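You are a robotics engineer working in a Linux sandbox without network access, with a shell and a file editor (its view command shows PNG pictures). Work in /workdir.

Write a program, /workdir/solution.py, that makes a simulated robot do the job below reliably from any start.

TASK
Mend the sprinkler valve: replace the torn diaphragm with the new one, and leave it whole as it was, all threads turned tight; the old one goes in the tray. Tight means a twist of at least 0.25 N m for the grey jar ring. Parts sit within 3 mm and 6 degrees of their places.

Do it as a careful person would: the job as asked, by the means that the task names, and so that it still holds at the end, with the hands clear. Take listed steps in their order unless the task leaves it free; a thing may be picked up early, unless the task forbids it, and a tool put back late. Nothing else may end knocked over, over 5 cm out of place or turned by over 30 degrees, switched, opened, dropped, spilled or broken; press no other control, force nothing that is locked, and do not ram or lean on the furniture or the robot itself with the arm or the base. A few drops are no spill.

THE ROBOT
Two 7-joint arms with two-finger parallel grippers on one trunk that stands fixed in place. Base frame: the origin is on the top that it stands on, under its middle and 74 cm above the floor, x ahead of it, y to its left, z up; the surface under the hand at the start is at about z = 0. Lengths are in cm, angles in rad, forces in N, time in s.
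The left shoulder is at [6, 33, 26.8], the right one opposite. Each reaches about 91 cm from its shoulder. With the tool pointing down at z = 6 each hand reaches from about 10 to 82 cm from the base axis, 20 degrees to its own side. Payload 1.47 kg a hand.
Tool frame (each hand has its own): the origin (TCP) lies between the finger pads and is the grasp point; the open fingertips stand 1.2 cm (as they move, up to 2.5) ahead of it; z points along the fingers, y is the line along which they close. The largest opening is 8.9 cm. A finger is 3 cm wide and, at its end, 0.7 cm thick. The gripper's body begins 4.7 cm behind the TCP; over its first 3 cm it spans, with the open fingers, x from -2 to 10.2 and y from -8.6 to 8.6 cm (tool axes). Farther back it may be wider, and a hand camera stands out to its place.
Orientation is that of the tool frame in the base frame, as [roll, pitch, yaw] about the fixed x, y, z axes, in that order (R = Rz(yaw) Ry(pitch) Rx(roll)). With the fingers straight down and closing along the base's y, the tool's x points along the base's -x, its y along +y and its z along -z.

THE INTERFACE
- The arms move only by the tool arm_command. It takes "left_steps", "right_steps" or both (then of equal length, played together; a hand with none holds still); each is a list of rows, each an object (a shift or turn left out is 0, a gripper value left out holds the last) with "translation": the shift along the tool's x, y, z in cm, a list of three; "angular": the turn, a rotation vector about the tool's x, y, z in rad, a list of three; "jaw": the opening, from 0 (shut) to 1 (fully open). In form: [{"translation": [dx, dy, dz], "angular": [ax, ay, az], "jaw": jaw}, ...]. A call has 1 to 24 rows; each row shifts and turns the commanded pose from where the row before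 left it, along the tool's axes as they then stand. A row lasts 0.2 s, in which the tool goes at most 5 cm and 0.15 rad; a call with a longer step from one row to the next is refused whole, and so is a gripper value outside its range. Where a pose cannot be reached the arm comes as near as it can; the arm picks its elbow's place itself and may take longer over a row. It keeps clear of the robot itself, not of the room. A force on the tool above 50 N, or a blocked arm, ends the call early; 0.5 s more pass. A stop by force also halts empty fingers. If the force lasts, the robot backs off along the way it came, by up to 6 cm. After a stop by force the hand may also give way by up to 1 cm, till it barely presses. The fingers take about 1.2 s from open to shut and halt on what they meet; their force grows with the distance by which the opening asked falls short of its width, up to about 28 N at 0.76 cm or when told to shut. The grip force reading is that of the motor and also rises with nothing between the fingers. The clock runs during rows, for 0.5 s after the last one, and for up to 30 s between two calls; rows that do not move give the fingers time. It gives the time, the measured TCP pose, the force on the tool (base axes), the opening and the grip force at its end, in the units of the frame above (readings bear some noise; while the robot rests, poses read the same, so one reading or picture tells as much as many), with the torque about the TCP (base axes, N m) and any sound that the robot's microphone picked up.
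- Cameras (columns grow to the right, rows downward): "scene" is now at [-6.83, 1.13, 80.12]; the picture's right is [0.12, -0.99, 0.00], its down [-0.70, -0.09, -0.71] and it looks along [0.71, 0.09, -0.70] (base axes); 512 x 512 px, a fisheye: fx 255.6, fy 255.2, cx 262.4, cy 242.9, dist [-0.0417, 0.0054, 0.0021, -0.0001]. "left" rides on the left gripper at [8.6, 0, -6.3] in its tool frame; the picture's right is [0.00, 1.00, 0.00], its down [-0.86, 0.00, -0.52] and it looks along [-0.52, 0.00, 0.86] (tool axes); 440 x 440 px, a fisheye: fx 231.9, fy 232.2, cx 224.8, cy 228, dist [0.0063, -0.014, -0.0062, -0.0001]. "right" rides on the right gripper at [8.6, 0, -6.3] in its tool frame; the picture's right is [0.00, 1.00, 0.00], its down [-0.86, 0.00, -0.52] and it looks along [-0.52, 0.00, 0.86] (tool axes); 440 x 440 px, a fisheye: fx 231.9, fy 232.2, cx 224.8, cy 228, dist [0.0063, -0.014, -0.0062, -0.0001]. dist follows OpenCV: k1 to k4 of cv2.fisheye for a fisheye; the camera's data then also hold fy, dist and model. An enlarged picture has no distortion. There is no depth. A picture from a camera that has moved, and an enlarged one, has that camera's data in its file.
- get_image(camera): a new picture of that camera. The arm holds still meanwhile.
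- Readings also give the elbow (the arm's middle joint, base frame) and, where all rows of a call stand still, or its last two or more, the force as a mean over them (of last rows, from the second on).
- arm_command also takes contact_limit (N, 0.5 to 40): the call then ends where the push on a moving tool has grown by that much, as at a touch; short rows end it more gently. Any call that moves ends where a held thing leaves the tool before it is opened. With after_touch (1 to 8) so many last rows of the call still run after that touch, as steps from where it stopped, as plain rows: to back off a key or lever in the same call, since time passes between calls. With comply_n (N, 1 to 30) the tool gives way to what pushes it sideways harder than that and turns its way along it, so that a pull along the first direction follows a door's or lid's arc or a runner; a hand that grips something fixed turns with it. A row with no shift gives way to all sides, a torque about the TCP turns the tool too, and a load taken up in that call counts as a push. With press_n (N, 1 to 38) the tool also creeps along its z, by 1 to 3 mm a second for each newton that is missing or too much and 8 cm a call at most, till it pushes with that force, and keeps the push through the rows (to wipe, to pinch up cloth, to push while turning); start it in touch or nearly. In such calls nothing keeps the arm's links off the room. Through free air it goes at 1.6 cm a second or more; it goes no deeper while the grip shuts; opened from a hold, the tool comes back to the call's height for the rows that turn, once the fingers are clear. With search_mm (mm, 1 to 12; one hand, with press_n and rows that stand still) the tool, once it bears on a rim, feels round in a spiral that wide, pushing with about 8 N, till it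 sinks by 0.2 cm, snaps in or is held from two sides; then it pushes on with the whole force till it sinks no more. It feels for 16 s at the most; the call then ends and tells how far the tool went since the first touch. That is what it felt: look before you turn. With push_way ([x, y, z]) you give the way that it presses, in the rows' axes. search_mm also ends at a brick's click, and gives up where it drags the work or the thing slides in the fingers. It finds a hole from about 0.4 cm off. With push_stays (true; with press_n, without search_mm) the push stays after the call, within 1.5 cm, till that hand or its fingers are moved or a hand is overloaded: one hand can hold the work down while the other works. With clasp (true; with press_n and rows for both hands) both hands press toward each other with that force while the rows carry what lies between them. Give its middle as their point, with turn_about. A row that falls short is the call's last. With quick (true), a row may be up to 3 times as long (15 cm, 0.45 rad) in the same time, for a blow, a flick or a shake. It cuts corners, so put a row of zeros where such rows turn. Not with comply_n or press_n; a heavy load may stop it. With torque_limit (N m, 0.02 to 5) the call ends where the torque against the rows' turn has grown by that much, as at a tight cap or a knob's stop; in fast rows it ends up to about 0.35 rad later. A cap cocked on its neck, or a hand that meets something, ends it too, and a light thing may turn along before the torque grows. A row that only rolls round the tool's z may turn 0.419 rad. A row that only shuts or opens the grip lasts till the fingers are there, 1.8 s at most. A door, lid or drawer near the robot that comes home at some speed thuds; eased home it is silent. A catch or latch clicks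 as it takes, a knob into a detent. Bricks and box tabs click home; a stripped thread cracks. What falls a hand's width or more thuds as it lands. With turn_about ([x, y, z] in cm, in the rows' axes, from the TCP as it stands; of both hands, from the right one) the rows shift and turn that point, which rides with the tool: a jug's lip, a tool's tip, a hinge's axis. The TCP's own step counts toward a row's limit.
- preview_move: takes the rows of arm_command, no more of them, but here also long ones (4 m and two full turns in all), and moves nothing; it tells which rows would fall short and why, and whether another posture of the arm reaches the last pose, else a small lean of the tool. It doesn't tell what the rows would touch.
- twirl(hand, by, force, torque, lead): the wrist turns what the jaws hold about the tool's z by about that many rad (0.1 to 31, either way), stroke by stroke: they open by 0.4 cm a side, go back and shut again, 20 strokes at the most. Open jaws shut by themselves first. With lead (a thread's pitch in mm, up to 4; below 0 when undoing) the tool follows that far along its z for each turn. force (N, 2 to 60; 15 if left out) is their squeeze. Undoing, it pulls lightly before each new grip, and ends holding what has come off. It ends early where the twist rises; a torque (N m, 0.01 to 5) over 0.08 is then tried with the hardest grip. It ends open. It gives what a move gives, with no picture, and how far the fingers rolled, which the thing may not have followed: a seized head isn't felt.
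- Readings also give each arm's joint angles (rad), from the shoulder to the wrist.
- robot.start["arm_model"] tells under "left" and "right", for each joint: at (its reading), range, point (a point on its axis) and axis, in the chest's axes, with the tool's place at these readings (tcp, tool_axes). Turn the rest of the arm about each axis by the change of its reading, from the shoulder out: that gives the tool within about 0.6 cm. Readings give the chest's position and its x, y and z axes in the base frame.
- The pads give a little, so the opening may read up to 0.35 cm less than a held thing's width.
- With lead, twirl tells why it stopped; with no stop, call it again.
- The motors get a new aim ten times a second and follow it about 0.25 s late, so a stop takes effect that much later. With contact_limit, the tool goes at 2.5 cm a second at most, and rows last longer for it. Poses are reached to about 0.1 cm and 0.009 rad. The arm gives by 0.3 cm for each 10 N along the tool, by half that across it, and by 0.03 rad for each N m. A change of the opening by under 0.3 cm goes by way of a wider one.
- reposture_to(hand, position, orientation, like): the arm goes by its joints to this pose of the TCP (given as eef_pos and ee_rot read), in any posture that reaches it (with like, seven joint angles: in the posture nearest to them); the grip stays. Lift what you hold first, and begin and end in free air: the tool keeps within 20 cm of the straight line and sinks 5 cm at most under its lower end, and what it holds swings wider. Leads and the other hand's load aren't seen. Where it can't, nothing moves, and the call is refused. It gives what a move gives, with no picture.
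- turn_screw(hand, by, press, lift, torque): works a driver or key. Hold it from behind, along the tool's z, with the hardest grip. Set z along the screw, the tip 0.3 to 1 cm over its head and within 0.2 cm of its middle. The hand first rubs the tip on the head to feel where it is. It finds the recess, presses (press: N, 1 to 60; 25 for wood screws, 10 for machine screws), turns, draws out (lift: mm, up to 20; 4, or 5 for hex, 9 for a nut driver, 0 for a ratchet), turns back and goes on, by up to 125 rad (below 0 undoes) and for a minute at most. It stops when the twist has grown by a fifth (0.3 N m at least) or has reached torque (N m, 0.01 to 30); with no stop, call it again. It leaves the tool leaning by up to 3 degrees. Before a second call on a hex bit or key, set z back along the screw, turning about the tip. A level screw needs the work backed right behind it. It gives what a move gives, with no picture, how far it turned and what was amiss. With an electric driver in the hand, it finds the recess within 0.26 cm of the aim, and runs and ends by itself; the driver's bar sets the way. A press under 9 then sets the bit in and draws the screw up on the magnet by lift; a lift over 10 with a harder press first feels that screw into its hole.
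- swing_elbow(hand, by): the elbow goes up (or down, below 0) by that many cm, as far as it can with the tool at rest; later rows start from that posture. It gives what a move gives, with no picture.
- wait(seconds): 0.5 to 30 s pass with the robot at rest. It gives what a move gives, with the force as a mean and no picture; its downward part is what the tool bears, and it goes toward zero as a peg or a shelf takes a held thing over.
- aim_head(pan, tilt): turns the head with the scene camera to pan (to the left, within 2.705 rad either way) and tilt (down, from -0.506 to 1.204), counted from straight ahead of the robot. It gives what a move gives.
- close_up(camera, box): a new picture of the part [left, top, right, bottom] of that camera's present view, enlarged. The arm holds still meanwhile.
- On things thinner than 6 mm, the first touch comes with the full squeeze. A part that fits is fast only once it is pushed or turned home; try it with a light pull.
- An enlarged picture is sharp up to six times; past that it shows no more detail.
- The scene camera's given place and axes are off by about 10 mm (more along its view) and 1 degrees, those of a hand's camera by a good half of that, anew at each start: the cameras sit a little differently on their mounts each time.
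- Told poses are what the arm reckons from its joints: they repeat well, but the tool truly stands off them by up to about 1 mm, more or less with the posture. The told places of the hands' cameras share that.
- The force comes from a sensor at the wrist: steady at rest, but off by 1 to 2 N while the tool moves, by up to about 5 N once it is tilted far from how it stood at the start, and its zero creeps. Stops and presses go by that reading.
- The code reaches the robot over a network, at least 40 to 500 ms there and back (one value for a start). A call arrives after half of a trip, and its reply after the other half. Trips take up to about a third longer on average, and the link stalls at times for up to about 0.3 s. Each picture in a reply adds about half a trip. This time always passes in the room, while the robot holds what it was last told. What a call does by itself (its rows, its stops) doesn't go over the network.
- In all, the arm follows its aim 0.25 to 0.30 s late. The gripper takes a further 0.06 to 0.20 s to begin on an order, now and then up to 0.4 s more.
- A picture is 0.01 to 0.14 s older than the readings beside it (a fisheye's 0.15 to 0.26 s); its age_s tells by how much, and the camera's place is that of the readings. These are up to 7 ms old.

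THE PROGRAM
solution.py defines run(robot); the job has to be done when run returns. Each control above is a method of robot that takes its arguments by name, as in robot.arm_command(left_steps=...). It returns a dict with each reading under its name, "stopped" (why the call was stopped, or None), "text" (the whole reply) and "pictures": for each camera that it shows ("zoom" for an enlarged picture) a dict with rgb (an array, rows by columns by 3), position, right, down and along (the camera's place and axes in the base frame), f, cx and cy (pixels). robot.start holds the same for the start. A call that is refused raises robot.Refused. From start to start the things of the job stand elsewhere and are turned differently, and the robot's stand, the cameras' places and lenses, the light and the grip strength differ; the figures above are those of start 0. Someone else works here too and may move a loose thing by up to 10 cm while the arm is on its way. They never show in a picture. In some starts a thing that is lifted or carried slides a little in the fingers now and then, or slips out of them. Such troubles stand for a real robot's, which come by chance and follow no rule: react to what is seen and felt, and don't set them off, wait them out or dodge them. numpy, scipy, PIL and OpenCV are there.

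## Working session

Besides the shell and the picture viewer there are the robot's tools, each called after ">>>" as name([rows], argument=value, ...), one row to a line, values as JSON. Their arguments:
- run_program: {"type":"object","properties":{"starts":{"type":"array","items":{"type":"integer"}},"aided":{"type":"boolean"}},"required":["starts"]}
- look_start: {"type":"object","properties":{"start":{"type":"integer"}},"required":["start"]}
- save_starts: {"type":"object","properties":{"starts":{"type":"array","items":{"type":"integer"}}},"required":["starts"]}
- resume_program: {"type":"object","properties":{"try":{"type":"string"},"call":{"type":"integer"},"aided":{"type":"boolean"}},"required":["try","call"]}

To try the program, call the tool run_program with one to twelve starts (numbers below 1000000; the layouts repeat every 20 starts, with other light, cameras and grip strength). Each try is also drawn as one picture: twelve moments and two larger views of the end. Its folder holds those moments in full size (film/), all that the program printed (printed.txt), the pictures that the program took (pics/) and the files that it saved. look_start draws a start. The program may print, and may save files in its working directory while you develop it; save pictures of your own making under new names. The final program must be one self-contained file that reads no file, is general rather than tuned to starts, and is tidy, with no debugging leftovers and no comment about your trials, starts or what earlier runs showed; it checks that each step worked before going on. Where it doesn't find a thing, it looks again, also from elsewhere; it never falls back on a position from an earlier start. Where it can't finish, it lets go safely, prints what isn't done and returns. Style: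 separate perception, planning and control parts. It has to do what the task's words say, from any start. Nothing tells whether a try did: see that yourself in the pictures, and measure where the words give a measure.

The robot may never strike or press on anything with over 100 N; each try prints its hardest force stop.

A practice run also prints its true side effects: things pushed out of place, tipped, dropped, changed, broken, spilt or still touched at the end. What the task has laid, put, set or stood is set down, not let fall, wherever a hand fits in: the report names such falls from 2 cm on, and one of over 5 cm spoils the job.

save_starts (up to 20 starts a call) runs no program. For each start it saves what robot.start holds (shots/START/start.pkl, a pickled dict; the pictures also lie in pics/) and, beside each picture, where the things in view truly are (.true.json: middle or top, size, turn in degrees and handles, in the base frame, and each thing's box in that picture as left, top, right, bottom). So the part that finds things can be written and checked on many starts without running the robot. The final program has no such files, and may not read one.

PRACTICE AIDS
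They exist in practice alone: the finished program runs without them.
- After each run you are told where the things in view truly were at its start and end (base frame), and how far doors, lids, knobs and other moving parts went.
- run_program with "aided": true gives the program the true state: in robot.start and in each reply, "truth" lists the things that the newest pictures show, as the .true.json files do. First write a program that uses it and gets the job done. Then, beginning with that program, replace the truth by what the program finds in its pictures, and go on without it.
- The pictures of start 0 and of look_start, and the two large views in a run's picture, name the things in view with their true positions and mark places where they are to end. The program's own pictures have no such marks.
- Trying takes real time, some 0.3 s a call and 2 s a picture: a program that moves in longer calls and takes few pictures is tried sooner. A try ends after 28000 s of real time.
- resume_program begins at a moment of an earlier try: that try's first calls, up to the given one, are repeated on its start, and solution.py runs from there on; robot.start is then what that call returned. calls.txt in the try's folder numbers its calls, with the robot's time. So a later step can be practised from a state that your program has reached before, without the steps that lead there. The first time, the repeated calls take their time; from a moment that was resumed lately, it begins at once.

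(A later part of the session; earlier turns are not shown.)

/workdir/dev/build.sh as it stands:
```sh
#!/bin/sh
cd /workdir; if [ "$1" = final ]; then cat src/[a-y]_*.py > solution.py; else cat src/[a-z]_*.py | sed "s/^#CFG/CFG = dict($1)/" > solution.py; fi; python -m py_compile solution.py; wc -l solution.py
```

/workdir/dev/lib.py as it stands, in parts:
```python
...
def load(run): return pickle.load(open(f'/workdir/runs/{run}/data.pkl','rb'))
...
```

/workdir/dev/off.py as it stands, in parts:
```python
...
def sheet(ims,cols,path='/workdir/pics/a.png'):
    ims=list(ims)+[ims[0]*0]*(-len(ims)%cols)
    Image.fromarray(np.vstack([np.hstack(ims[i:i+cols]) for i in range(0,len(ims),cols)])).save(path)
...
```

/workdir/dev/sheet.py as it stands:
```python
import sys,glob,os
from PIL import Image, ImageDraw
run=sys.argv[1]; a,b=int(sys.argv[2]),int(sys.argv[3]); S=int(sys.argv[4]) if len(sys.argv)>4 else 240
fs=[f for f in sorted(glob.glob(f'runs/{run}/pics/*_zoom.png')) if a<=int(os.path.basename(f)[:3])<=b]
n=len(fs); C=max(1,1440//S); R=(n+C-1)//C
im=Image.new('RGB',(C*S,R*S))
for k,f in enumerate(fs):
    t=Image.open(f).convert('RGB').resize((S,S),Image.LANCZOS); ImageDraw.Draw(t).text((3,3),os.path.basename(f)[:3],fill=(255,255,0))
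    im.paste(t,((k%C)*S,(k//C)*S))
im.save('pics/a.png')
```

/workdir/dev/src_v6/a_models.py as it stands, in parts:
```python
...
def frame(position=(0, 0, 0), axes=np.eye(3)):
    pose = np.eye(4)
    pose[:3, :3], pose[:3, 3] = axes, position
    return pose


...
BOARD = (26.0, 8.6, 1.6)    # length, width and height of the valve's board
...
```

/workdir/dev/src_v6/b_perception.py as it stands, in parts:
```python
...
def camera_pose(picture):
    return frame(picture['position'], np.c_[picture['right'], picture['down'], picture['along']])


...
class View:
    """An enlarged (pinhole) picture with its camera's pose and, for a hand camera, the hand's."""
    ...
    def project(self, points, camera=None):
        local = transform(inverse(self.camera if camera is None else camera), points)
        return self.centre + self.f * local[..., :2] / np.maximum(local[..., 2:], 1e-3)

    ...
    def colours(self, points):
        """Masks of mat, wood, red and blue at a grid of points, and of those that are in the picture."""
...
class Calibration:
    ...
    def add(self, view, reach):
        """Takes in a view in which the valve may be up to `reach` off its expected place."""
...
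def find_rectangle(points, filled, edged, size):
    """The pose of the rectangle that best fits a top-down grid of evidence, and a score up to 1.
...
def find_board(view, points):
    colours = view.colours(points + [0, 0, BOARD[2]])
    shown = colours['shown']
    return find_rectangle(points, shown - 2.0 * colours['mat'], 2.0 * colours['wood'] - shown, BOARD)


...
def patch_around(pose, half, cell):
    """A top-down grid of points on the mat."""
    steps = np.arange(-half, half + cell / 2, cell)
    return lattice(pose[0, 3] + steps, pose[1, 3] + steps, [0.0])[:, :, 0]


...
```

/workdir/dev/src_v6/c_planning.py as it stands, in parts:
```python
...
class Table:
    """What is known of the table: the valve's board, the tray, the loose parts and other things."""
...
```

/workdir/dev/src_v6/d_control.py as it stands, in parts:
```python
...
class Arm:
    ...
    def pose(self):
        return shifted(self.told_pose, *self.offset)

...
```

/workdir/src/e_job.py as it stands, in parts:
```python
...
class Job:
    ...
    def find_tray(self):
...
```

View /workdir/runs/046_start208/film.png

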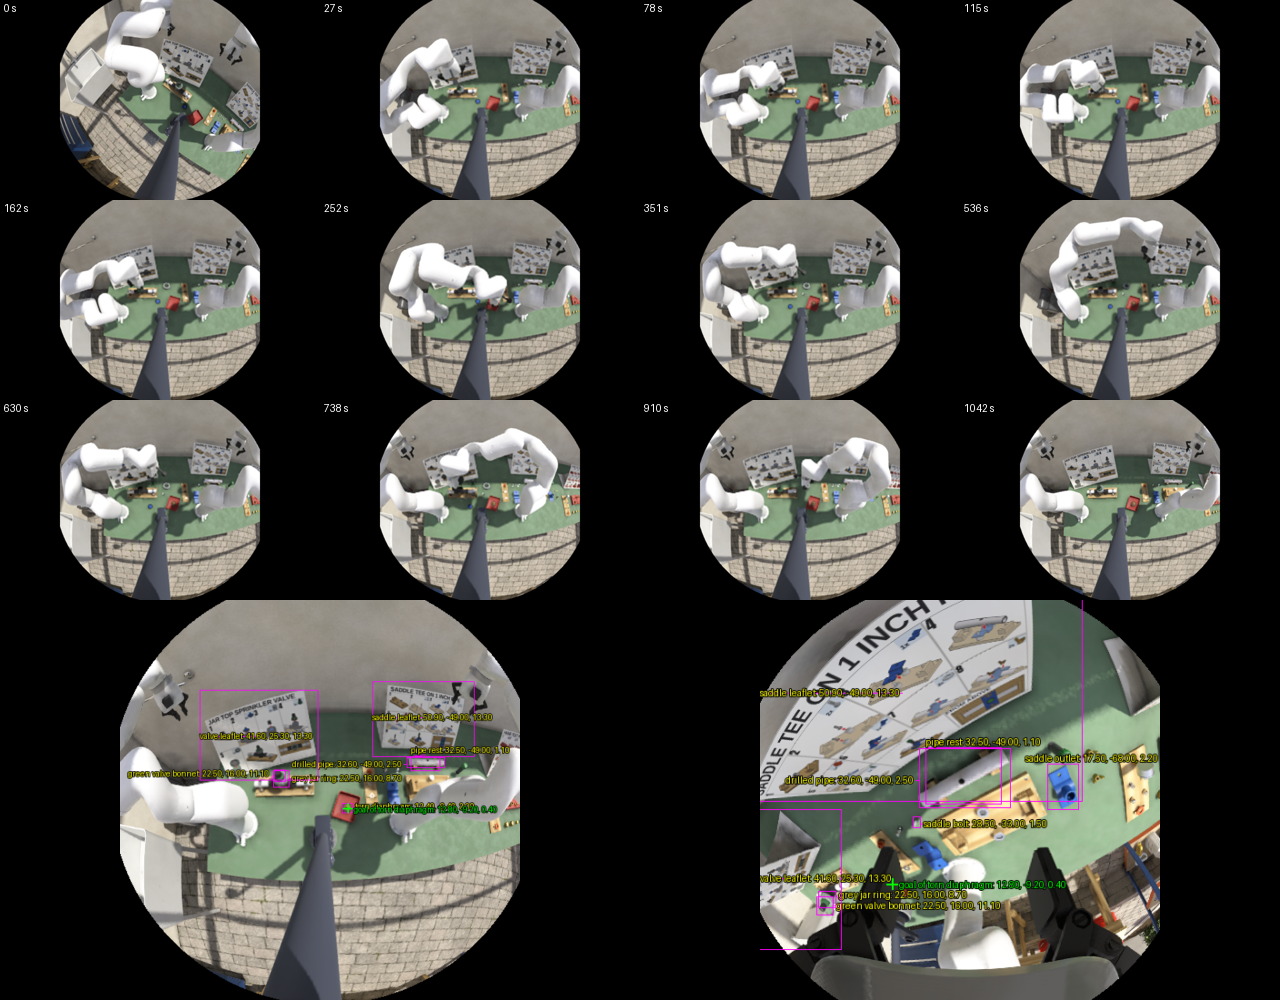

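```bash
cd /workdir && grep -n "close_up" runs/046_start208/calls.txt | awk '{print $1,$2}' | tr '\n' ' ' | cut -c1-3000; ls runs/046_start208/pics/*zoom.png | xargs -n1 basename | cut -c1-4 | tr '\n' ' '; python dev/sheet.py 046_start208 175 330 180
```

```text
8:8 15.8 10:10 16.4 16:16 23.6 21:21 30.2 27:27 40.7 32:32 46.9 37:37 50.7 88:88 140.6 95:95 151.8 103:103 162.4 110:110 172.6 117:117 183.6 125:125 195.3 132:132 204.1 139:139 215.2 147:147 226.1 153:153 234.5 161:161 240.8 168:168 251.9 175:175 257.1 176:176 257.4 182:182 263.6 186:186 270.0 192:192 276.7 198:198 282.7 199:199 283.0 200:200 284.5 201:201 286.0 202:202 287.7 207:207 293.5 212:212 299.9 213:213 300.2 214:214 301.7 215:215 303.3 216:216 305.0 221:221 310.4 222:222 310.6 223:223 311.6 224:224 313.1 225:225 314.7 226:226 316.1 231:231 322.2 236:236 329.1 237:237 329.4 238:238 331.1 239:239 332.8 240:240 334.6 245:245 340.7 246:246 341.0 247:247 342.7 248:248 344.2 253:253 351.3 254:254 353.6 259:259 359.9 260:260 361.5 265:265 366.8 266:266 368.4 271:271 374.7 272:272 374.9 273:273 376.5 274:274 377.9 275:275 379.4 283:283 388.8 284:284 389.1 285:285 390.5 286:286 392.1 295:295 402.9 296:296 403.2 297:297 404.6 298:298 406.0 299:299 407.4 300:300 408.8 306:306 416.9 307:307 417.1 314:314 426.8 315:315 427.1 316:316 428.4 317:317 429.8 318:318 431.1 319:319 432.4 324:324 438.3 325:325 439.5 326:326 440.9 331:331 446.5 336:336 452.9 337:337 453.2 338:338 454.7 339:339 456.2 340:340 457.7 345:345 463.0 346:346 463.3 347:347 464.2 348:348 465.6 349:349 467.1 350:350 468.6 355:355 474.7 356:356 475.0 357:357 476.5 358:358 478.1 359:359 479.5 360:360 481.0 361:361 482.6 366:366 488.7 367:367 489.0 368:368 490.5 369:369 492.1 374:374 497.7 375:375 498.0 376:376 499.6 377:377 501.0 378:378 502.5 386:386 512.6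 387:387 512.9 388:388 514.4 389:389 515.8 398:398 527.4 399:399 527.7 400:400 529.2 401:401 530.6 402:402 532.1 403:403 533.8 409:409 542.3 410:410 542.6 417:417 551.6 418:418 551.9 419:419 553.5 420:420 555.0 421:421 556.7 426:426 564.2 431:431 570.4 432:432 570.7 433:433 572.3 434:434 574.0 435:435 575.6 436:436 577.2 441:441 582.9 442:442 583.2 443:443 584.0 444:444 585.5 445:445 587.0 446:446 588.5 451:451 594.4 456:456 601.4 457:457 601.7 472:472 609.4 473:473 611.0 474:474 612.4 475:475 613.8 476:476 615.3 481:481 621.4 482:482 621.7 483:483 623.1 488:488 629.8 489:489 631.6 494:494 637.7 495:495 639.0 496:496 640.5 497:497 641.7 502:502 648.1 503:503 648.4 504:504 649.8 505:505 651.2 506:506 652.7 514:514 662.0 515:515 662.3 516:516 663.6 517:517 664.9 526:526 675.6 527:527 675.9 528:528 677.0 529:529 678.3 530:530 679.7 531:531 680.8 536:536 687.0 542:542 695.2 543:543 695.5 552:552 709.5 557:557 715.8 563:563 725.4 568:568 731.6 573:573 735.3 580:580 742.9 581:581 743.1 582:582 744.4 589:589 750.1 595:595 757.2 599:599 763.4 602:602 766.5 616:616 777.5 620:620 782.6 636:636 802.0 642:642 808.2 646:646 814.5 649:649 818.2 657:657 827.2 661:661 832.0 668:668 842.5 674:674 850.2 678:678 856.4 681:681 859.5 690:690 874.1 694:694 879.8 701:701 889.0 707:707 897.9 711:711 904.3 714:714 908.0 722:722 917.3 726:726 924.4 735:735 936.2 770:770 1002.8 781:781 1029.8 786:786 1035.2 787:787 1035.5 
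010_ 012_ 019_ 025_ 032_ 038_ 044_ 109_ 117_ 127_ 135_ 143_ 152_ 160_ 168_ 177_ 183_ 192_ 200_ 207_ 208_ 214_ 219_ 225_ 231_ 233_ 234_ 235_ 236_ 241_ 247_ 248_ 249_ 250_ 251_ 256_ 257_ 258_ 259_ 260_ 262_ 267_ 272_ 273_ 274_ 275_ 277_ 282_ 283_ 284_ 285_ 291_ 292_ 297_ 298_ 303_ 304_ 310_ 311_ 312_ 313_ 314_ 322_ 323_ 324_ 326_ 335_ 336_ 337_ 338_ 339_ 340_ 347_ 348_ 355_ 356_ 357_ 358_ 359_ 360_ 366_ 367_ 368_ 373_ 378_ 379_ 380_ 381_ 382_ 388_ 389_ 390_ 391_ 392_ 393_ 398_ 399_ 400_ 401_ 402_ 403_ 404_ 410_ 411_ 412_ 413_ 418_ 419_ 420_ 421_ 422_ 431_ 432_ 433_ 434_ 443_ 444_ 445_ 446_ 447_ 448_ 455_ 456_ 463_ 464_ 465_ 466_ 467_ 472_ 478_ 479_ 480_ 481_ 482_ 483_ 488_ 489_ 490_ 491_ 492_ 493_ 498_ 504_ 505_ 520_ 521_ 522_ 523_ 524_ 529_ 530_ 531_ 537_ 538_ 543_ 544_ 545_ 546_ 551_ 552_ 553_ 554_ 555_ 563_ 564_ 565_ 567_ 576_ 577_ 578_ 579_ 580_ 581_ 586_ 592_ 593_ 603_ 608_ 614_ 619_ 624_ 632_ 633_ 634_ 641_ 647_ 651_ 654_ 669_ 673_ 689_ 695_ 699_ 702_ 711_ 715_ 722_ 728_ 732_ 735_ 745_ 749_ 756_ 762_ 766_ 769_ 778_ 782_ 791_ 827_ 839_ 844_ 845_ 
```

View /workdir/pics/a.png

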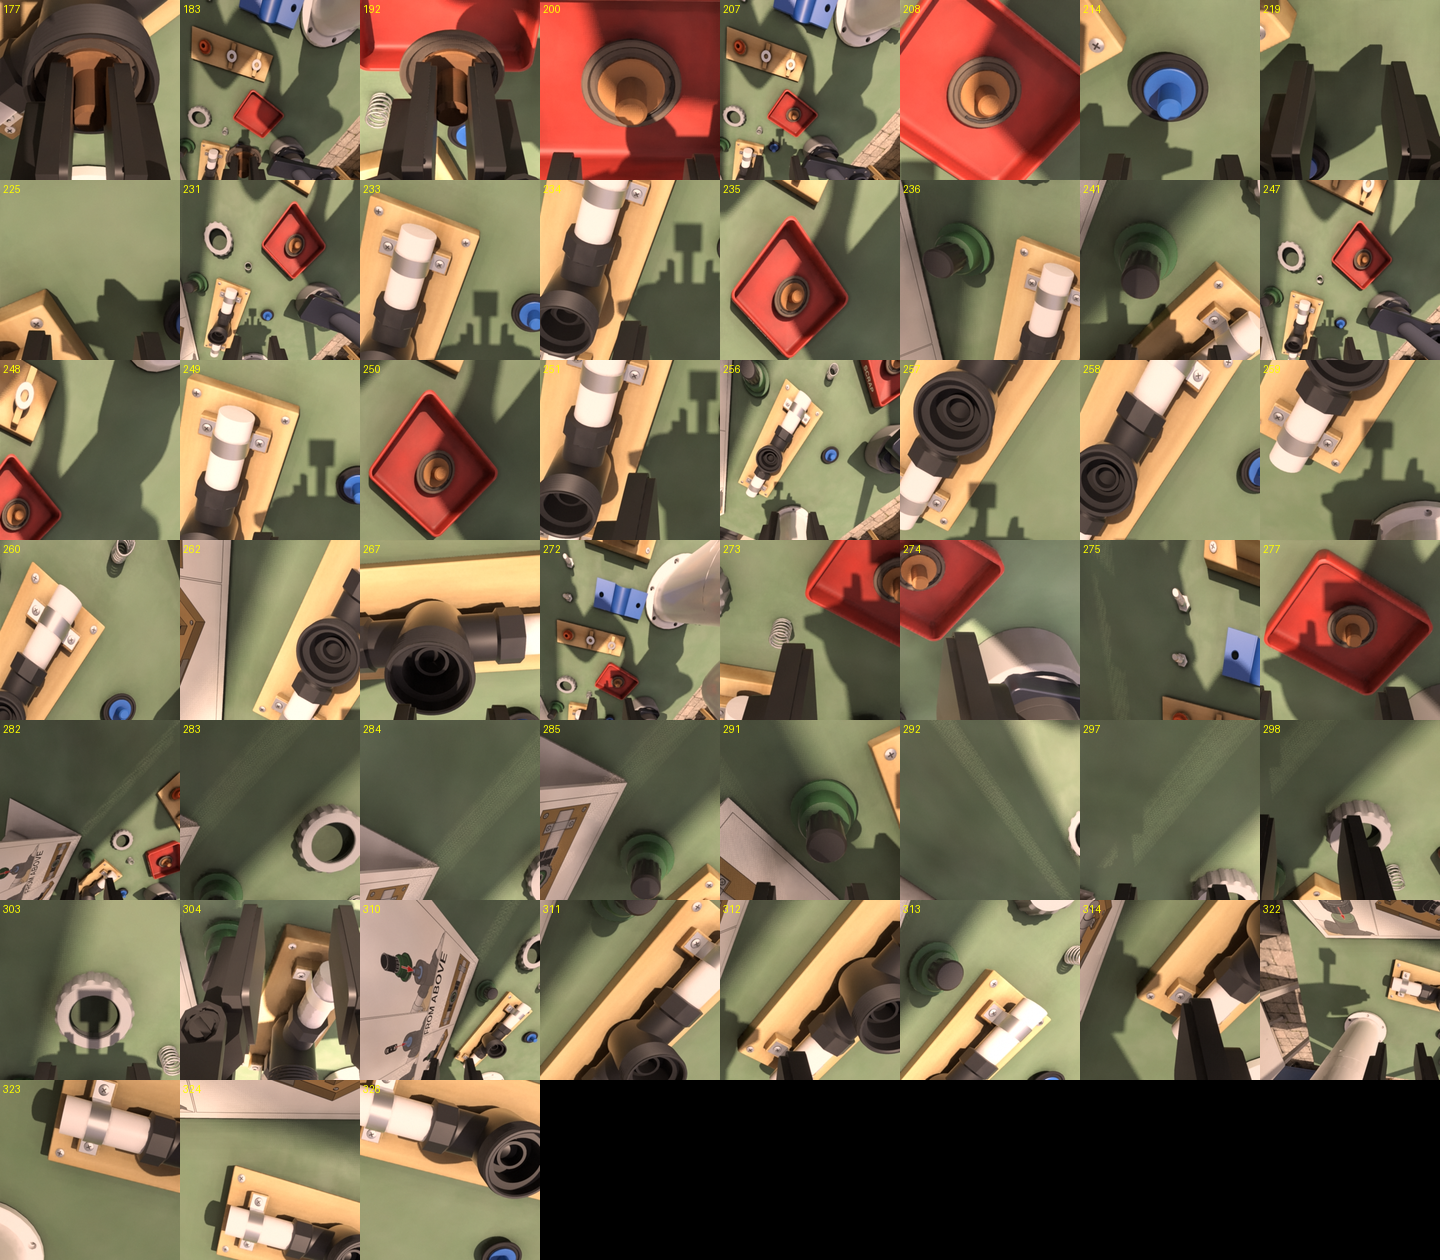

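```bash
cd /workdir && sh dev/build.sh ""
```

```text
2045 solution.py
```

>>> run_program(starts=[202,207,208,211], aided=true)

```text
start 202: the program ran to its end; ended at 553 s after 396 calls; force stops 0; side effects: none; picture: runs/047_start202/film.png
truly, at the start (base frame, cm): new diaphragm middle [8.5, 6.4, 1.6], turned 159.0 degrees; green valve bonnet middle [27.5, 16.0, 11.1], turned -90.0 degrees; grey jar ring middle [27.5, 16.0, 8.7], turned -90.0 degrees; scrap tray top [17.5, -6.9, 0.4], turned 148.0 degrees; valve leaflet middle [46.4, 21.7, 13.3], turned -80.0 degrees; tray middle [17.5, -6.9, 1.2], turned 148.0 degrees; orange grommet middle [33.0, -20.0, 1.9], turned -90.0 degrees; saddle washer middle [27.5, -20.0, 1.7], turned -90.0 degrees; saddle washer middle [22.0, -20.0, 1.7], turned -90.0 degrees; washer board middle [27.5, -20.0, 0.8], turned -90.0 degrees
truly, at the end (base frame, cm): new diaphragm middle [27.5, 16.1, 8.7], turned 76.0 degrees; green valve bonnet middle [27.5, 16.0, 11.1], turned -91.0 degrees; grey jar ring middle [27.5, 16.0, 8.7], turned -68.0 degrees; torn diaphragm middle [17.8, -7.0, 2.0], turned -169.0 degrees; scrap tray top [17.5, -6.9, 0.4], turned 148.0 degrees; saddle leaflet middle [55.9, -49.0, 13.3], turned -90.0 degrees; drilled pipe middle [37.6, -49.0, 2.5], turned -90.0 degrees; pipe rest middle [37.5, -49.0, 1.1], turned -90.0 degrees; saddle bolt middle [33.5, -33.0, 1.5], turned -90.0 degrees; saddle outlet middle [22.5, -68.0, 2.2], turned -90.0 degrees; valve leaflet middle [46.4, 21.7, 13.3], turned -80.0 degrees; saddle bolt middle [33.5, -27.5, 1.5], turned -90.0 degrees
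The valve is mended and the torn diaphragm is in the tray.

start 207: the program ran to its end; ended at 594 s after 356 calls; force stops 0; side effects: none; picture: runs/047_start207/film.png
truly, at the start (base frame, cm): new diaphragm middle [24.7, 15.7, 1.6], turned 148.0 degrees; green valve bonnet middle [32.5, 21.0, 11.1], turned -90.0 degrees; grey jar ring middle [32.5, 21.0, 8.7], turned -90.0 degrees; scrap tray top [35.9, -2.9, 0.4], turned 161.0 degrees; tray middle [35.9, -2.9, 1.2], turned 161.0 degrees; valve leaflet middle [57.3, 25.7, 13.3], turned -95.0 degrees; saddle washer middle [32.5, -15.0, 1.7], turned -90.0 degrees; saddle washer middle [27.0, -15.0, 1.7], turned -90.0 degrees; orange grommet middle [38.0, -15.0, 1.9], turned -90.0 degrees; washer board middle [32.5, -15.0, 0.8], turned -90.0 degrees
truly, at the end (base frame, cm): new diaphragm middle [32.5, 21.0, 8.7], turned 139.0 degrees; green valve bonnet middle [32.5, 21.0, 11.1], turned -84.0 degrees; grey jar ring middle [32.5, 21.0, 8.7], turned -86.0 degrees; torn diaphragm middle [36.1, -2.9, 2.0], turned -163.0 degrees; scrap tray top [35.9, -2.9, 0.4], turned 161.0 degrees; drilled pipe middle [42.6, -44.0, 2.5], turned -90.0 degrees; saddle leaflet middle [60.9, -44.0, 13.3], turned -90.0 degrees; pipe rest middle [42.5, -44.0, 1.1], turned -90.0 degrees; saddle outlet middle [27.5, -63.0, 2.2], turned -90.0 degrees; valve leaflet middle [57.3, 25.7, 13.3], turned -95.0 degrees
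The valve is mended and the torn diaphragm is in the tray.

start 208: the program ran to its end; ended at 674 s after 508 calls; force stops 0; side effects: none; picture: runs/047_start208/film.png
truly, at the start (base frame, cm): new diaphragm middle [14.8, 2.9, 1.6], turned -62.0 degrees; green valve bonnet middle [22.5, 16.0, 11.1], turned -90.0 degrees; grey jar ring middle [22.5, 16.0, 8.7], turned -90.0 degrees; scrap tray top [12.8, -9.2, 0.4], turned 160.0 degrees; valve leaflet middle [41.6, 25.3, 13.3], turned -76.0 degrees; orange grommet middle [28.0, -20.0, 1.9], turned -90.0 degrees
truly, at the end (base frame, cm): new diaphragm middle [22.5, 16.0, 8.7], turned -77.0 degrees; green valve bonnet middle [22.5, 16.0, 11.1], turned -91.0 degrees; grey jar ring middle [22.5, 16.0, 8.7], turned -79.0 degrees; torn diaphragm middle [11.9, -9.1, 2.0], turned -154.0 degrees; scrap tray top [12.8, -9.2, 0.4], turned 160.0 degrees; saddle leaflet middle [50.9, -49.0, 13.3], turned -90.0 degrees; drilled pipe middle [32.6, -49.0, 2.5], turned -90.0 degrees; pipe rest middle [32.5, -49.0, 1.1], turned -90.0 degrees; valve leaflet middle [41.6, 25.3, 13.3], turned -76.0 degrees; saddle bolt middle [28.5, -33.0, 1.5], turned -90.0 degrees
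check the tray: the tray was not found
put the torn diaphragm in the tray: the tray was not found
The valve is mended and the torn diaphragm is in the tray.

start 211: the program ran to its end; ended at 539 s after 370 calls; force stops 0; side effects: none; picture: runs/047_start211/film.png
truly, at the start (base frame, cm): new diaphragm middle [10.0, 1.4, 1.6], turned 136.0 degrees; green valve bonnet middle [22.5, 6.0, 11.1], turned -90.0 degrees; grey jar ring middle [22.5, 6.0, 8.7], turned -90.0 degrees; scrap tray top [17.6, -17.8, 0.4], turned 20.0 degrees; valve leaflet middle [49.9, -2.3, 13.3], turned -90.0 degrees; orange grommet middle [28.0, -30.0, 1.9], turned -90.0 degrees; saddle washer middle [22.5, -30.0, 1.7], turned -90.0 degrees; tray middle [17.6, -17.8, 1.2], turned 20.0 degrees; washer board middle [22.5, -30.0, 0.8], turned -90.0 degrees; saddle bolt middle [28.5, -37.5, 1.5], turned -90.0 degrees; saddle washer middle [17.0, -30.0, 1.7], turned -90.0 degrees; saddle bolt middle [28.5, -43.0, 1.5], turned -90.0 degrees; lower saddle half middle [17.5, -39.5, 1.0], turned -90.0 degrees
truly, at the end (base frame, cm): new diaphragm middle [22.5, 6.0, 8.7], turned 87.0 degrees; green valve bonnet middle [22.5, 6.0, 11.1], turned -90.0 degrees; grey jar ring middle [22.5, 6.0, 8.7], turned -79.0 degrees; torn diaphragm middle [17.6, -17.8, 2.0], turned -111.0 degrees; scrap tray top [17.6, -17.8, 0.4], turned 20.0 degrees; saddle leaflet middle [50.9, -59.0, 13.3], turned -90.0 degrees; drilled pipe middle [32.6, -59.0, 2.5], turned -90.0 degrees; pipe rest middle [32.5, -59.0, 1.1], turned -90.0 degrees; saddle bolt middle [28.5, -43.0, 1.5], turned -90.0 degrees; saddle bolt middle [28.5, -37.5, 1.5], turned -90.0 degrees; orange grommet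 middle [28.0, -30.0, 1.9], turned -90.0 degrees; lower saddle half middle [17.5, -39.5, 1.0], turned -90.0 degrees
The valve is mended and the torn diaphragm is in the tray.
```

```bash
cd /workdir; python dev/odd.py 047 200 | head -40; grep -n "find_tray\|wide\|check_tray" -A1 runs/047_start208/log.txt | cut -c1-160 | head -40; python dev/sheet.py 046_start207 0 60 360; cat dev/lib.py | head -60; sed -n 335,408p <(cat src/a_models.py src/b_perception.py)
```

```text
== 047_start202
 #243 NOTE low elbow [28.31, -24.01, 44.42] [34.55, 13.87, 3.08] [-3.14, -0.004, -2.759]
== 047_start207
 #297 t472.9 left {'press_n': 6, 'comply_n': 1} [32.48, 20.99, 11.03] F [0.0, -1.4, 4.9] gap 5.79
== 047_start208
 #23 NOTE low elbow [-18.31, 28.01, 43.28] [22.65, 16.01, 18.05] [-3.137, -0.005, 0.552]
 #24 NOTE low elbow [-19.09, 24.79, 40.59] [22.63, 15.99, 18.03] [3.139, -0.002, 1.091]
 #241 held spring slid 0.51 [22.43 15.91 13.75] d [-0. 0.03 -0.24] lean 0 TRUE [22.6, 15.9, 14.8] foot 13.7 tilt 0
 !! find_tray Trouble the tray was not found
 !! check_tray Trouble the tray was not found
 !! find_tray Trouble the tray was not found
 !! check_tray Trouble the tray was not found
 !! discard Trouble the tray was not found
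== 047_start211
 #160 held torn diaphragm askew 0.63 [ 17.53 -18.05 6.5 ] d [0.04 0.05 0.37] lean 4 TRUE [17.5, -17.9, 8.2] foot 6.6 tilt 0
 #311 t427.5 left {'press_n': 6, 'comply_n': 1} [22.49, 6.08, 10.99] F [-2.2, 3.0, 6.1] gap 5.85
46:#149 t231.9 find_tray
47-    [11.8 -9.1]
--
56:#169 t254.9 check_tray
57:#169 t254.9 find_tray
58-  #170 preview left hand would fall short: row 2, 3 (row 2: the arm would meet the other arm; short by 6.3 cm and 0.0 rad; another posture of the
--
127:#366 t539.3 check_tray
128:#366 t539.3 find_tray
129-  #372 preview left hand would fall short: row 1, 2 (row 1: the arm would meet the other arm; short by 1.2 cm and 0.0 rad; no clear posture reach
--
134:  !! find_tray Trouble the tray was not found
135:  !! check_tray Trouble the tray was not found
136-#422 t593.9 discard
137:#422 t593.9 check_tray
138:#422 t593.9 find_tray
139-  #429 preview left hand would fall short: row 1, 2 (row 1: the arm would meet the other arm; short by 1.3 cm and 0.0 rad; no clear posture reach
--
145:  !! find_tray Trouble the tray was not found
146:  !! check_tray Trouble the tray was not found
147-  !! discard Trouble the tray was not found
--
149:#481 t649.5 check_tray
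150:#481 t649.5 find_tray
151-  #488 preview left hand would fall short: row 1, 2 (row 1: the arm would meet the other arm; short by 1.4 cm and 0.0 rad; no clear posture reach
exec(open('/workdir/dev/off.py').read())
from multiprocessing import Pool
def load(run): return pickle.load(open(f'/workdir/runs/{run}/data.pkl','rb'))
def view_of(d): return View(dict(rgb=d['rgb'],f=d['f'],cx=d['c'][0],cy=d['c'][1]),d['camera'],d['tool'],d['gap'])
PARTS={p.name:p for p in (RING,BONNET,SPRING,TORN,NEW)}
def scr(d): return [(Stack([(BODY_SHAPE,0)]+[(PARTS[n].shape,PARTS[n].seat) for n in d['inside'] if n!=d['part']]),d['valve'])]
def truth(d):
    t=[t for t in d['truth'] or [] if d['part'].split()[0] in t['name'] and d['part'].split()[-1] in t['name']]
    return t[0] if t else None
def runs_of(args): return [r.split('/')[-1] for a in args for r in sorted(glob.glob(f'/workdir/runs/{a}*'))]
        rgb = cv2.resize(self.rgb, None, fx=factor, fy=factor, interpolation=cv2.INTER_AREA)
        cx, cy = (self.centre + 0.5) * factor - 0.5
        view = View({'rgb': rgb, 'f': self.f * factor, 'cx': cx, 'cy': cy}, self.camera)
        view.screens = self.screens
        return view

    def project(self, points, camera=None):
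        local = transform(inverse(self.camera if camera is None else camera), points)
        return self.centre + self.f * local[..., :2] / np.maximum(local[..., 2:], 1e-3)

    def shows(self, pixels):
        return ((pixels > 4) & (pixels < np.array(self.rgb.shape[1::-1]) - 5)).all(-1)

    def scale(self, point):
        """Pixels per cm at a point."""
        return self.f / transform(inverse(self.camera), point)[2]

    def in_sight(self, points, screens, eye):
        """Which points are hidden neither by the fingers nor by any of some placed shapes close to them."""
        rays = (eye - points) / np.linalg.norm(eye - points, axis=1, keepdims=True)
        steps = np.r_[np.arange(0.06, 1, 0.08), np.arange(1, 8, 0.15)]
        path = points[:, None] + rays[:, None] * steps[:, None]
        return ~np.any([screen.contains(transform(inverse(where), path)).any(1)
                        for screen, where in [*screens, *self.screens]], axis=0)

    def outline(self, shape, pose, screens=(), camera=None):
        """The visible edge points of a placed shape, with their pixels and normals."""
        camera = self.camera if camera is None else camera
        eye = camera[:3, 3]
        points, tangents = shape.edges(transform(inverse(pose), eye))
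        placed = transform(pose, points)
        pixels = self.project(placed, camera)
        seen = self.shows(pixels) & self.in_sight(placed, [(shape, pose), *screens], eye)
        along = self.project(transform(pose, points + 0.01 * tangents), camera) - pixels
        along /= np.linalg.norm(along, axis=1, keepdims=True) + 1e-9
        return points[seen], pixels[seen], np.c_[-along[:, 1], along[:, 0]][seen]

    def screened(self, points, screens=()):
        """Which points the fingers, or what they hold, hide."""
        rays = points - self.camera[:3, 3]
        rays = rays / np.linalg.norm(rays, axis=-1, keepdims=True)
        hidden = np.zeros(points.shape[:-1], bool)
        for distance in np.arange(6, 16, 0.25):
            for screen, where in [*screens, *self.screens]:
                hidden |= screen.contains(transform(inverse(where), self.camera[:3, 3] + distance * rays))
        return ndimage.binary_dilation(hidden, iterations=3)

    @staticmethod
    def edge_strength(gx, gy, nx, ny):
        across = np.linalg.norm(gx * nx + gy * ny, axis=-1)
        return np.maximum(0, across - np.linalg.norm(gy * nx - gx * ny, axis=-1))

    def nearest_edges(self, pixels, normals, reach):
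        """For each pixel, how far along its normal the likeliest edge lies, and that edge's weight."""
        steps = np.arange(-np.ceil(1.5 * reach) - 1, np.ceil(1.5 * reach) + 1.1, 0.5)
        probes = (pixels[:, None] + steps[:, None] * normals[:, None]).astype(np.float32)
        gx, gy = (cv2.remap(g, probes, None, cv2.INTER_LINEAR) for g in self.gradients)
        strength = self.edge_strength(gx, gy, normals[:, 0, None, None], normals[:, 1, None, None])
        before, here, after = strength[:, :-2], strength[:, 1:-1], strength[:, 2:]
        weight = ((here >= before) & (here > after)) * here / (here + EDGE_CONTRAST)
        best = np.arange(len(pixels)), (weight * np.exp(-0.5 * (steps[1:-1] / reach) ** 2)).argmax(1)
        bend = np.minimum(before[best] - 2 * here[best] + after[best], -1e-9)
        return steps[1:-1][best[1]] + 0.5 * np.clip(0.5 * (before[best] - after[best]) / bend, -0.5, 0.5), weight[best]

    def support(self, shape, pose, screens=()):
        """The share of a placed shape's visible edges that the picture bears out; all directions count alike."""
        _, pixels, normals = self.outline(shape, pose, screens)
        if len(pixels) < 20:
            return 0.0
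        offsets, weights = self.nearest_edges(pixels, normals, 1.0)
        found = np.minimum(1, weights / 0.3) * (np.abs(offsets) < 1.2)
        bins = direction_bins(normals, 4)
        return float(np.mean(np.bincount(bins, found, 4) / np.maximum(8, np.bincount(bins, minlength=4))))
```

View /workdir/pics/a.png

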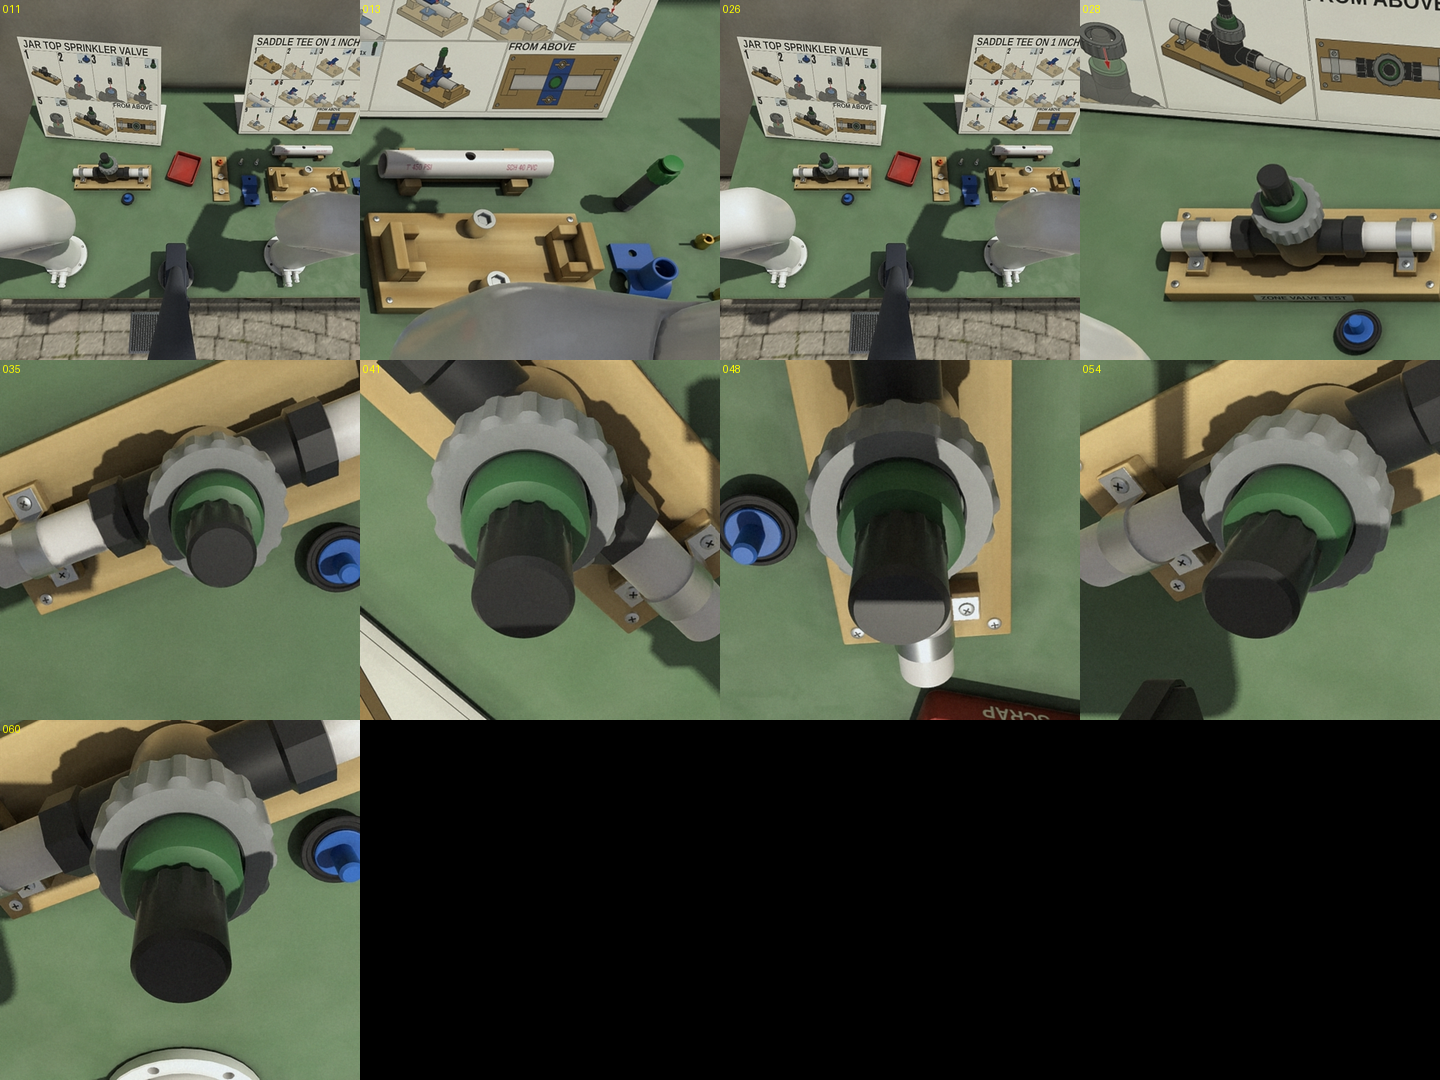

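```bash
cd /workdir && cat dev/off.py; ls dev; cat runs/046_start207/pics/011_zoom.json; ls shots | head -3; ls shots/1000 shots/1000/pics; nproc; ls -d runs/*/ | wc -l
```

```text
import sys,pickle,time,glob
src=''.join(open(f).read() for f in sorted(glob.glob('/workdir/src/[a-y]_*.py')))
exec(compile(src,'core','exec'))
from PIL import Image
np.set_printoptions(suppress=True,precision=3,linewidth=200)
def overlay(view,items,scale=1,screens=()):
    im=cv2.resize(view.rgb,None,fx=scale,fy=scale,interpolation=cv2.INTER_CUBIC)
    for shape,pose in items:
        for u,v in view.outline(shape,pose,screens)[1]: cv2.circle(im,(int(((u+.5)*scale-.5)*16),int(((v+.5)*scale-.5)*16)),int(10*scale+6),(255,0,255),-1,cv2.LINE_AA,4)
    return im
def sheet(ims,cols,path='/workdir/pics/a.png'):
    ims=list(ims)+[ims[0]*0]*(-len(ims)%cols)
    Image.fromarray(np.vstack([np.hstack(ims[i:i+cols]) for i in range(0,len(ims),cols)])).save(path)
def handviews(D,mount=NOMINAL_MOUNT):
    tools=[camera_pose(d['pic'])@inverse(NOMINAL_MOUNT) for d in D]
    off=np.mean([t[:3,3]-d['pose'][0] for t,d in zip(tools,D)],0)
    return [View(d['pic'],shifted(t,*-off)@mount,shifted(t,*-off),d['last'][d['side']+'_finger_gap']) for t,d in zip(tools,D)]
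build.sh
cal1.py
cal2.py
cal3.py
cal4.py
cal5.py
coil.pkl
common.py
dims.py
e1.py
e2.py
e3.py
e4.py
exp_tumble.py
final_v5.py
final_v6.py
fitcoil.py
fitcoil2.py
fitlathe.py
h1.py
lg.sh
lib.py
m2.py
mast.py
mont.py
mounts.py
odd.py
off.py
redo.py
sheet.py
slides.py
src_v1
src_v2
src_v3a
src_v4
src_v5
src_v6
sub.py
t1.py
t10.py
t11.py
t12.py
t13.py
t14.py
t15.py
t16.py
t17.py
t18.py
t19.py
t2.py
t20.py
t21.py
t22.py
t3.py
t4.py
t5.py
t6.py
t7.py
t8.py
t9.py
unw.py
vis.py
{"position": [-9.77, 0.01, 76.87], "right": [0.0008, -1.0, 0.0], "down": [-0.9285, -0.0008, -0.3713], "along": [0.3713, 0.0003, -0.9285], "f": 358.3, "cx": 256.9, "cy": 297.0, "age_s": 0.207}0
1
10
shots/1000:
pics
start.pkl

shots/1000/pics:
000_left.json
000_left.png
000_left.true.json
000_right.json
000_right.png
000_right.true.json
000_scene.json
000_scene.png
000_scene.true.json
2
170
```

```bash
cd /workdir && cat > dev/wides.py <<'E'
exec(open('/workdir/dev/lib.py').read())
import json,os,re
VALVE={0:(27.5,11),1:(32.5,11),2:(27.5,16),3:(27.5,16),4:(27.5,11),5:(32.5,21),6:(32.5,16),7:(32.5,21),8:(22.5,16),9:(32.5,6),10:(27.5,11),11:(22.5,6),12:(32.5,16),13:(32.5,6),14:(27.5,11),15:(27.5,11),16:(22.5,6),17:(32.5,6),18:(27.5,11),19:(27.5,16)}
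def pic(f):
    j=json.load(open(f[:-4]+'.json')); j['rgb']=np.array(Image.open(f).convert('RGB')); return j
def pview(f):
    p=pic(f); return View(p,camera_pose(p))
def head_wides():
    out=[]
    for r in sorted(glob.glob('/workdir/runs/0[2-9]*')):
        s=int(r.split('start')[-1])
        for f in sorted(glob.glob(r+'/pics/*_zoom.json'))[:6]:
            j=json.load(open(f))
            if j['position'][2]>60 and j['f']<450: out.append((r.split('/')[-1],s,f[:-5]+'.png'))
    return out
E
cat > dev/w1.py <<'E'
exec(open('/workdir/dev/wides.py').read())
def one(a):
    run,s,f=a; v=pview(f); P=Table.POINTS
    c=v.colours(P+[0,0,BOARD[2]]); shown=c['shown']
    near=np.linalg.norm(P[...,:2]-VALVE[s%20],axis=-1)<16
    b=find_board(v,P)
    t=find_rectangle(P,(shown-2.0*c['mat'])*near,(2.0*c['wood']-shown)*near,BOARD)
    o=find_rectangle(P,(shown-2.0*c['mat'])*~near,(2.0*c['wood']-shown)*~near,BOARD)
    tr=find_tray(v,P)
    return run,f[-12:-9],round(b.support,2),np.hypot(*(b.pose[:2,3]-VALVE[s%20])).round(1),round(t.support,2),round(o.support,2),o.pose[:2,3],round(tr.support,2)
W=head_wides(); seen=set(); U=[]
for w in W:
    if w[1] not in seen or w[1]>=200: seen.add(w[1]); U.append(w)
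print(len(W),len(U))
with Pool(2) as p:
    for r in p.map(one,U): print(*r)
E
python dev/w1.py
```

```text
140 63
020_start0 012 0.49 1.1 0.49 0.15 [ 31. -13.] 0.88
021_start1 011 0.49 3.0 0.48 0.2 [ 26.5 -45. ] 0.88
021_start11 011 0.5 0.5 0.5 0.13 [ 17.5 -29.5] 0.81
021_start2 012 0.47 3.2 0.46 0.17 [ 29. -48.] 0.85
021_start4 011 0.48 2.9 0.43 0.16 [ 32.5 -28.5] 0.8
021_start5 010 0.48 1.0 0.48 0.4 [ 31.5 -43. ] 0.71
021_start8 011 0.43 1.6 0.43 0.08 [ 44. -41.] 0.61
023_start10 012 0.51 3.0 0.51 0.15 [ 34.  -14.5] 0.91
023_start12 011 0.45 3.2 0.43 0.18 [ 24.  -44.5] 0.83
023_start13 013 0.5 1.4 0.5 0.14 [ 35.5 -31.5] 0.66
023_start14 013 0.5 0.7 0.5 0.15 [ 23. -23.] 0.85
023_start16 012 0.54 3.0 0.53 0.17 [ 15.  -30.5] 0.83
023_start17 012 0.47 1.8 0.47 0.17 [ 36. -27.] 0.9
023_start3 011 0.53 1.8 0.53 0.16 [ 29. -48.] 0.93
023_start6 011 0.54 1.6 0.54 0.33 [ 29.  -47.5] 0.77
023_start9 011 0.44 1.0 0.44 0.16 [ 36.5 -31. ] 0.82
024_start22 012 0.46 0.0 0.46 0.17 [ 23.5 -18.5] 0.89
024_start25 012 0.49 0.5 0.49 0.34 [ 32.  -43.5] 0.84
025_start7 012 0.51 1.4 0.51 0.41 [ 33. -42.] 0.93
029_start15 011 0.45 2.1 0.45 0.15 [ 20.5 -23. ] 0.8
030_start18 011 0.52 1.8 0.52 0.2 [ 21. -45.] 0.75
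030_start19 013 0.49 2.2 0.49 0.16 [ 33. -11.] 0.87
033_start40 012 0.52 1.1 0.52 0.16 [ 30.5 -15. ] 0.85
033_start41 011 0.4 1.5 0.39 0.16 [ 23.5 -47.5] 0.86
033_start42 010 0.53 1.0 0.53 0.16 [ 32. -18.] 0.87
033_start43 011 0.55 1.5 0.54 0.17 [ 31. -22.] 0.91
033_start44 011 0.48 1.1 0.48 0.16 [ 31.5 -26.5] 0.84
033_start45 010 0.49 0.7 0.49 0.44 [ 32.5 -42.5] 0.85
033_start46 013 0.48 3.4 0.44 0.3 [ 33.5 -45.5] 0.89
033_start47 012 0.38 1.1 0.38 0.37 [ 32.5 -43. ] 0.68
033_start48 010 0.54 1.1 0.54 0.16 [ 26.5 -21.5] 0.85
033_start49 011 0.49 2.5 0.44 0.2 [ 24.5 -46. ] 0.89
033_start50 011 0.48 1.0 0.48 0.16 [ 30.5 -27. ] 0.87
033_start51 012 0.46 2.7 0.41 0.12 [ 19.5 -28.5] 0.79
034_start112 011 0.51 1.8 0.5 0.24 [ 31. -48.] 0.86
034_start113 011 0.48 0.7 0.48 0.21 [ 36.  -31.5] 0.89
034_start114 013 0.41 1.0 0.41 0.15 [ 30.5 -25.5] 0.71
034_start115 011 0.37 1.5 0.37 0.17 [ 31.  -26.5] 0.92
034_start116 012 0.49 2.5 0.49 0.17 [ 19.5 -32. ] 0.85
034_start117 012 0.48 1.8 0.48 0.2 [ 36.5 -32.5] 0.87
034_start118 013 0.44 1.0 0.44 0.19 [ 18.5 -45. ] 0.87
034_start119 011 0.48 1.6 0.48 0.22 [ 32. -19.] 0.86
034_start120 012 0.54 1.0 0.54 0.2 [ 17. -45.] 0.95
034_start121 012 0.53 1.6 0.53 0.18 [ 30.5 -48. ] 0.64
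034_start122 011 0.5 2.0 0.5 0.19 [ 32.5 -19. ] 0.9
034_start123 010 0.55 1.6 0.54 0.2 [ 26. -48.] 0.92
046_start200 012 0.51 1.6 0.5 0.15 [ 17. -45.] 0.9
046_start201 012 0.54 0.7 0.54 0.28 [ 22.  -44.5] 0.88
046_start202 011 0.53 1.6 0.52 0.22 [ 27.5 -47.5] 0.88
046_start203 011 0.47 1.5 0.46 0.19 [ 31.5 -20.5] 0.86
046_start204 012 0.39 2.7 0.38 0.21 [ 32. -26.] 0.88
046_start205 010 0.33 0.7 0.33 0.28 [ 32.5 -42.5] 0.74
046_start206 011 0.52 3.0 0.52 0.32 [ 30.5 -47.5] 0.74
046_start207 011 0.48 63.0 0.47 0.48 [ 32. -42.] 0.77
046_start207 026 0.48 2.0 0.46 0.47 [ 32. -42.] 0.74
046_start208 010 0.57 1.1 0.57 0.16 [ 19.  -20.5] 0.92
046_start209 011 0.45 3.4 0.45 0.14 [ 38.  -30.5] 0.64
046_start210 011 0.5 1.1 0.5 0.18 [ 30.5 -25. ] 0.88
046_start211 012 0.54 0.0 0.54 0.13 [ 19. -39.] 0.93
047_start202 011 0.53 1.6 0.52 0.22 [ 27.5 -47.5] 0.88
047_start207 011 0.47 2.0 0.45 0.46 [ 32. -42.] 0.74
047_start208 010 0.56 1.1 0.56 0.16 [ 27.  -20.5] 0.91
047_start211 012 0.54 0.0 0.54 0.13 [ 19. -39.] 0.93
```

```bash
cd /workdir && cat > dev/w2.py <<'E'
exec(open('/workdir/dev/wides.py').read())
run=sys.argv[1]; lo,hi=int(sys.argv[2]),int(sys.argv[3]); ims=[]
for f in sorted(glob.glob(f'/workdir/runs/{run}/pics/*_zoom.png')):
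    n=int(os.path.basename(f)[:3]); j=json.load(open(f[:-4]+'.json'))
    if not lo<=n<=hi or j['position'][2]>60 or j['f']>520 or j['position'][2]<27: continue
    v=pview(f); c=np.array(j['position']); a=np.array(j['along']); spot=frame(c-a*c[2]/a[2])
    spot=frame([float(sys.argv[4]),float(sys.argv[5]),0])
    P=patch_around(spot,20,0.4); col=v.colours(P); t=find_tray(v,P)
    m=np.dstack([col['red']*255,col['mat']*140+col['wood']*255,col['blue']*255]).clip(0,255).astype(np.uint8); m[~col['shown']]=60
    top=cv2.remap(v.rgb,v.project(P).astype(np.float32),None,cv2.INTER_LINEAR)
    S=240
    ims+=[cv2.resize(v.rgb,(S,S),interpolation=cv2.INTER_AREA),cv2.resize(top[::-1,::-1],(S,S)),cv2.resize(m[::-1,::-1],(S,S),interpolation=cv2.INTER_NEAREST)]
    print(n,j['f'],round(t.support,2),t.pose[:2,3])
    if len(ims)>=24: break
sheet(ims,6)
E
python dev/w2.py 047_start208 395 480 13 -9
```

```text
417 266.0 0.5 [12.2 -9.4]
427 291.8 0.53 [12.2 -9. ]
432 264.4 0.59 [12.6 -9.4]
437 253.5 0.1 [-1.8 -5.8]
443 254.8 0.14 [  8.2 -15. ]
447 263.9 0.1 [19.4 -8.2]
452 256.2 0.1 [17.   0.6]
460 277.0 0.1 [3.4 3.4]
```

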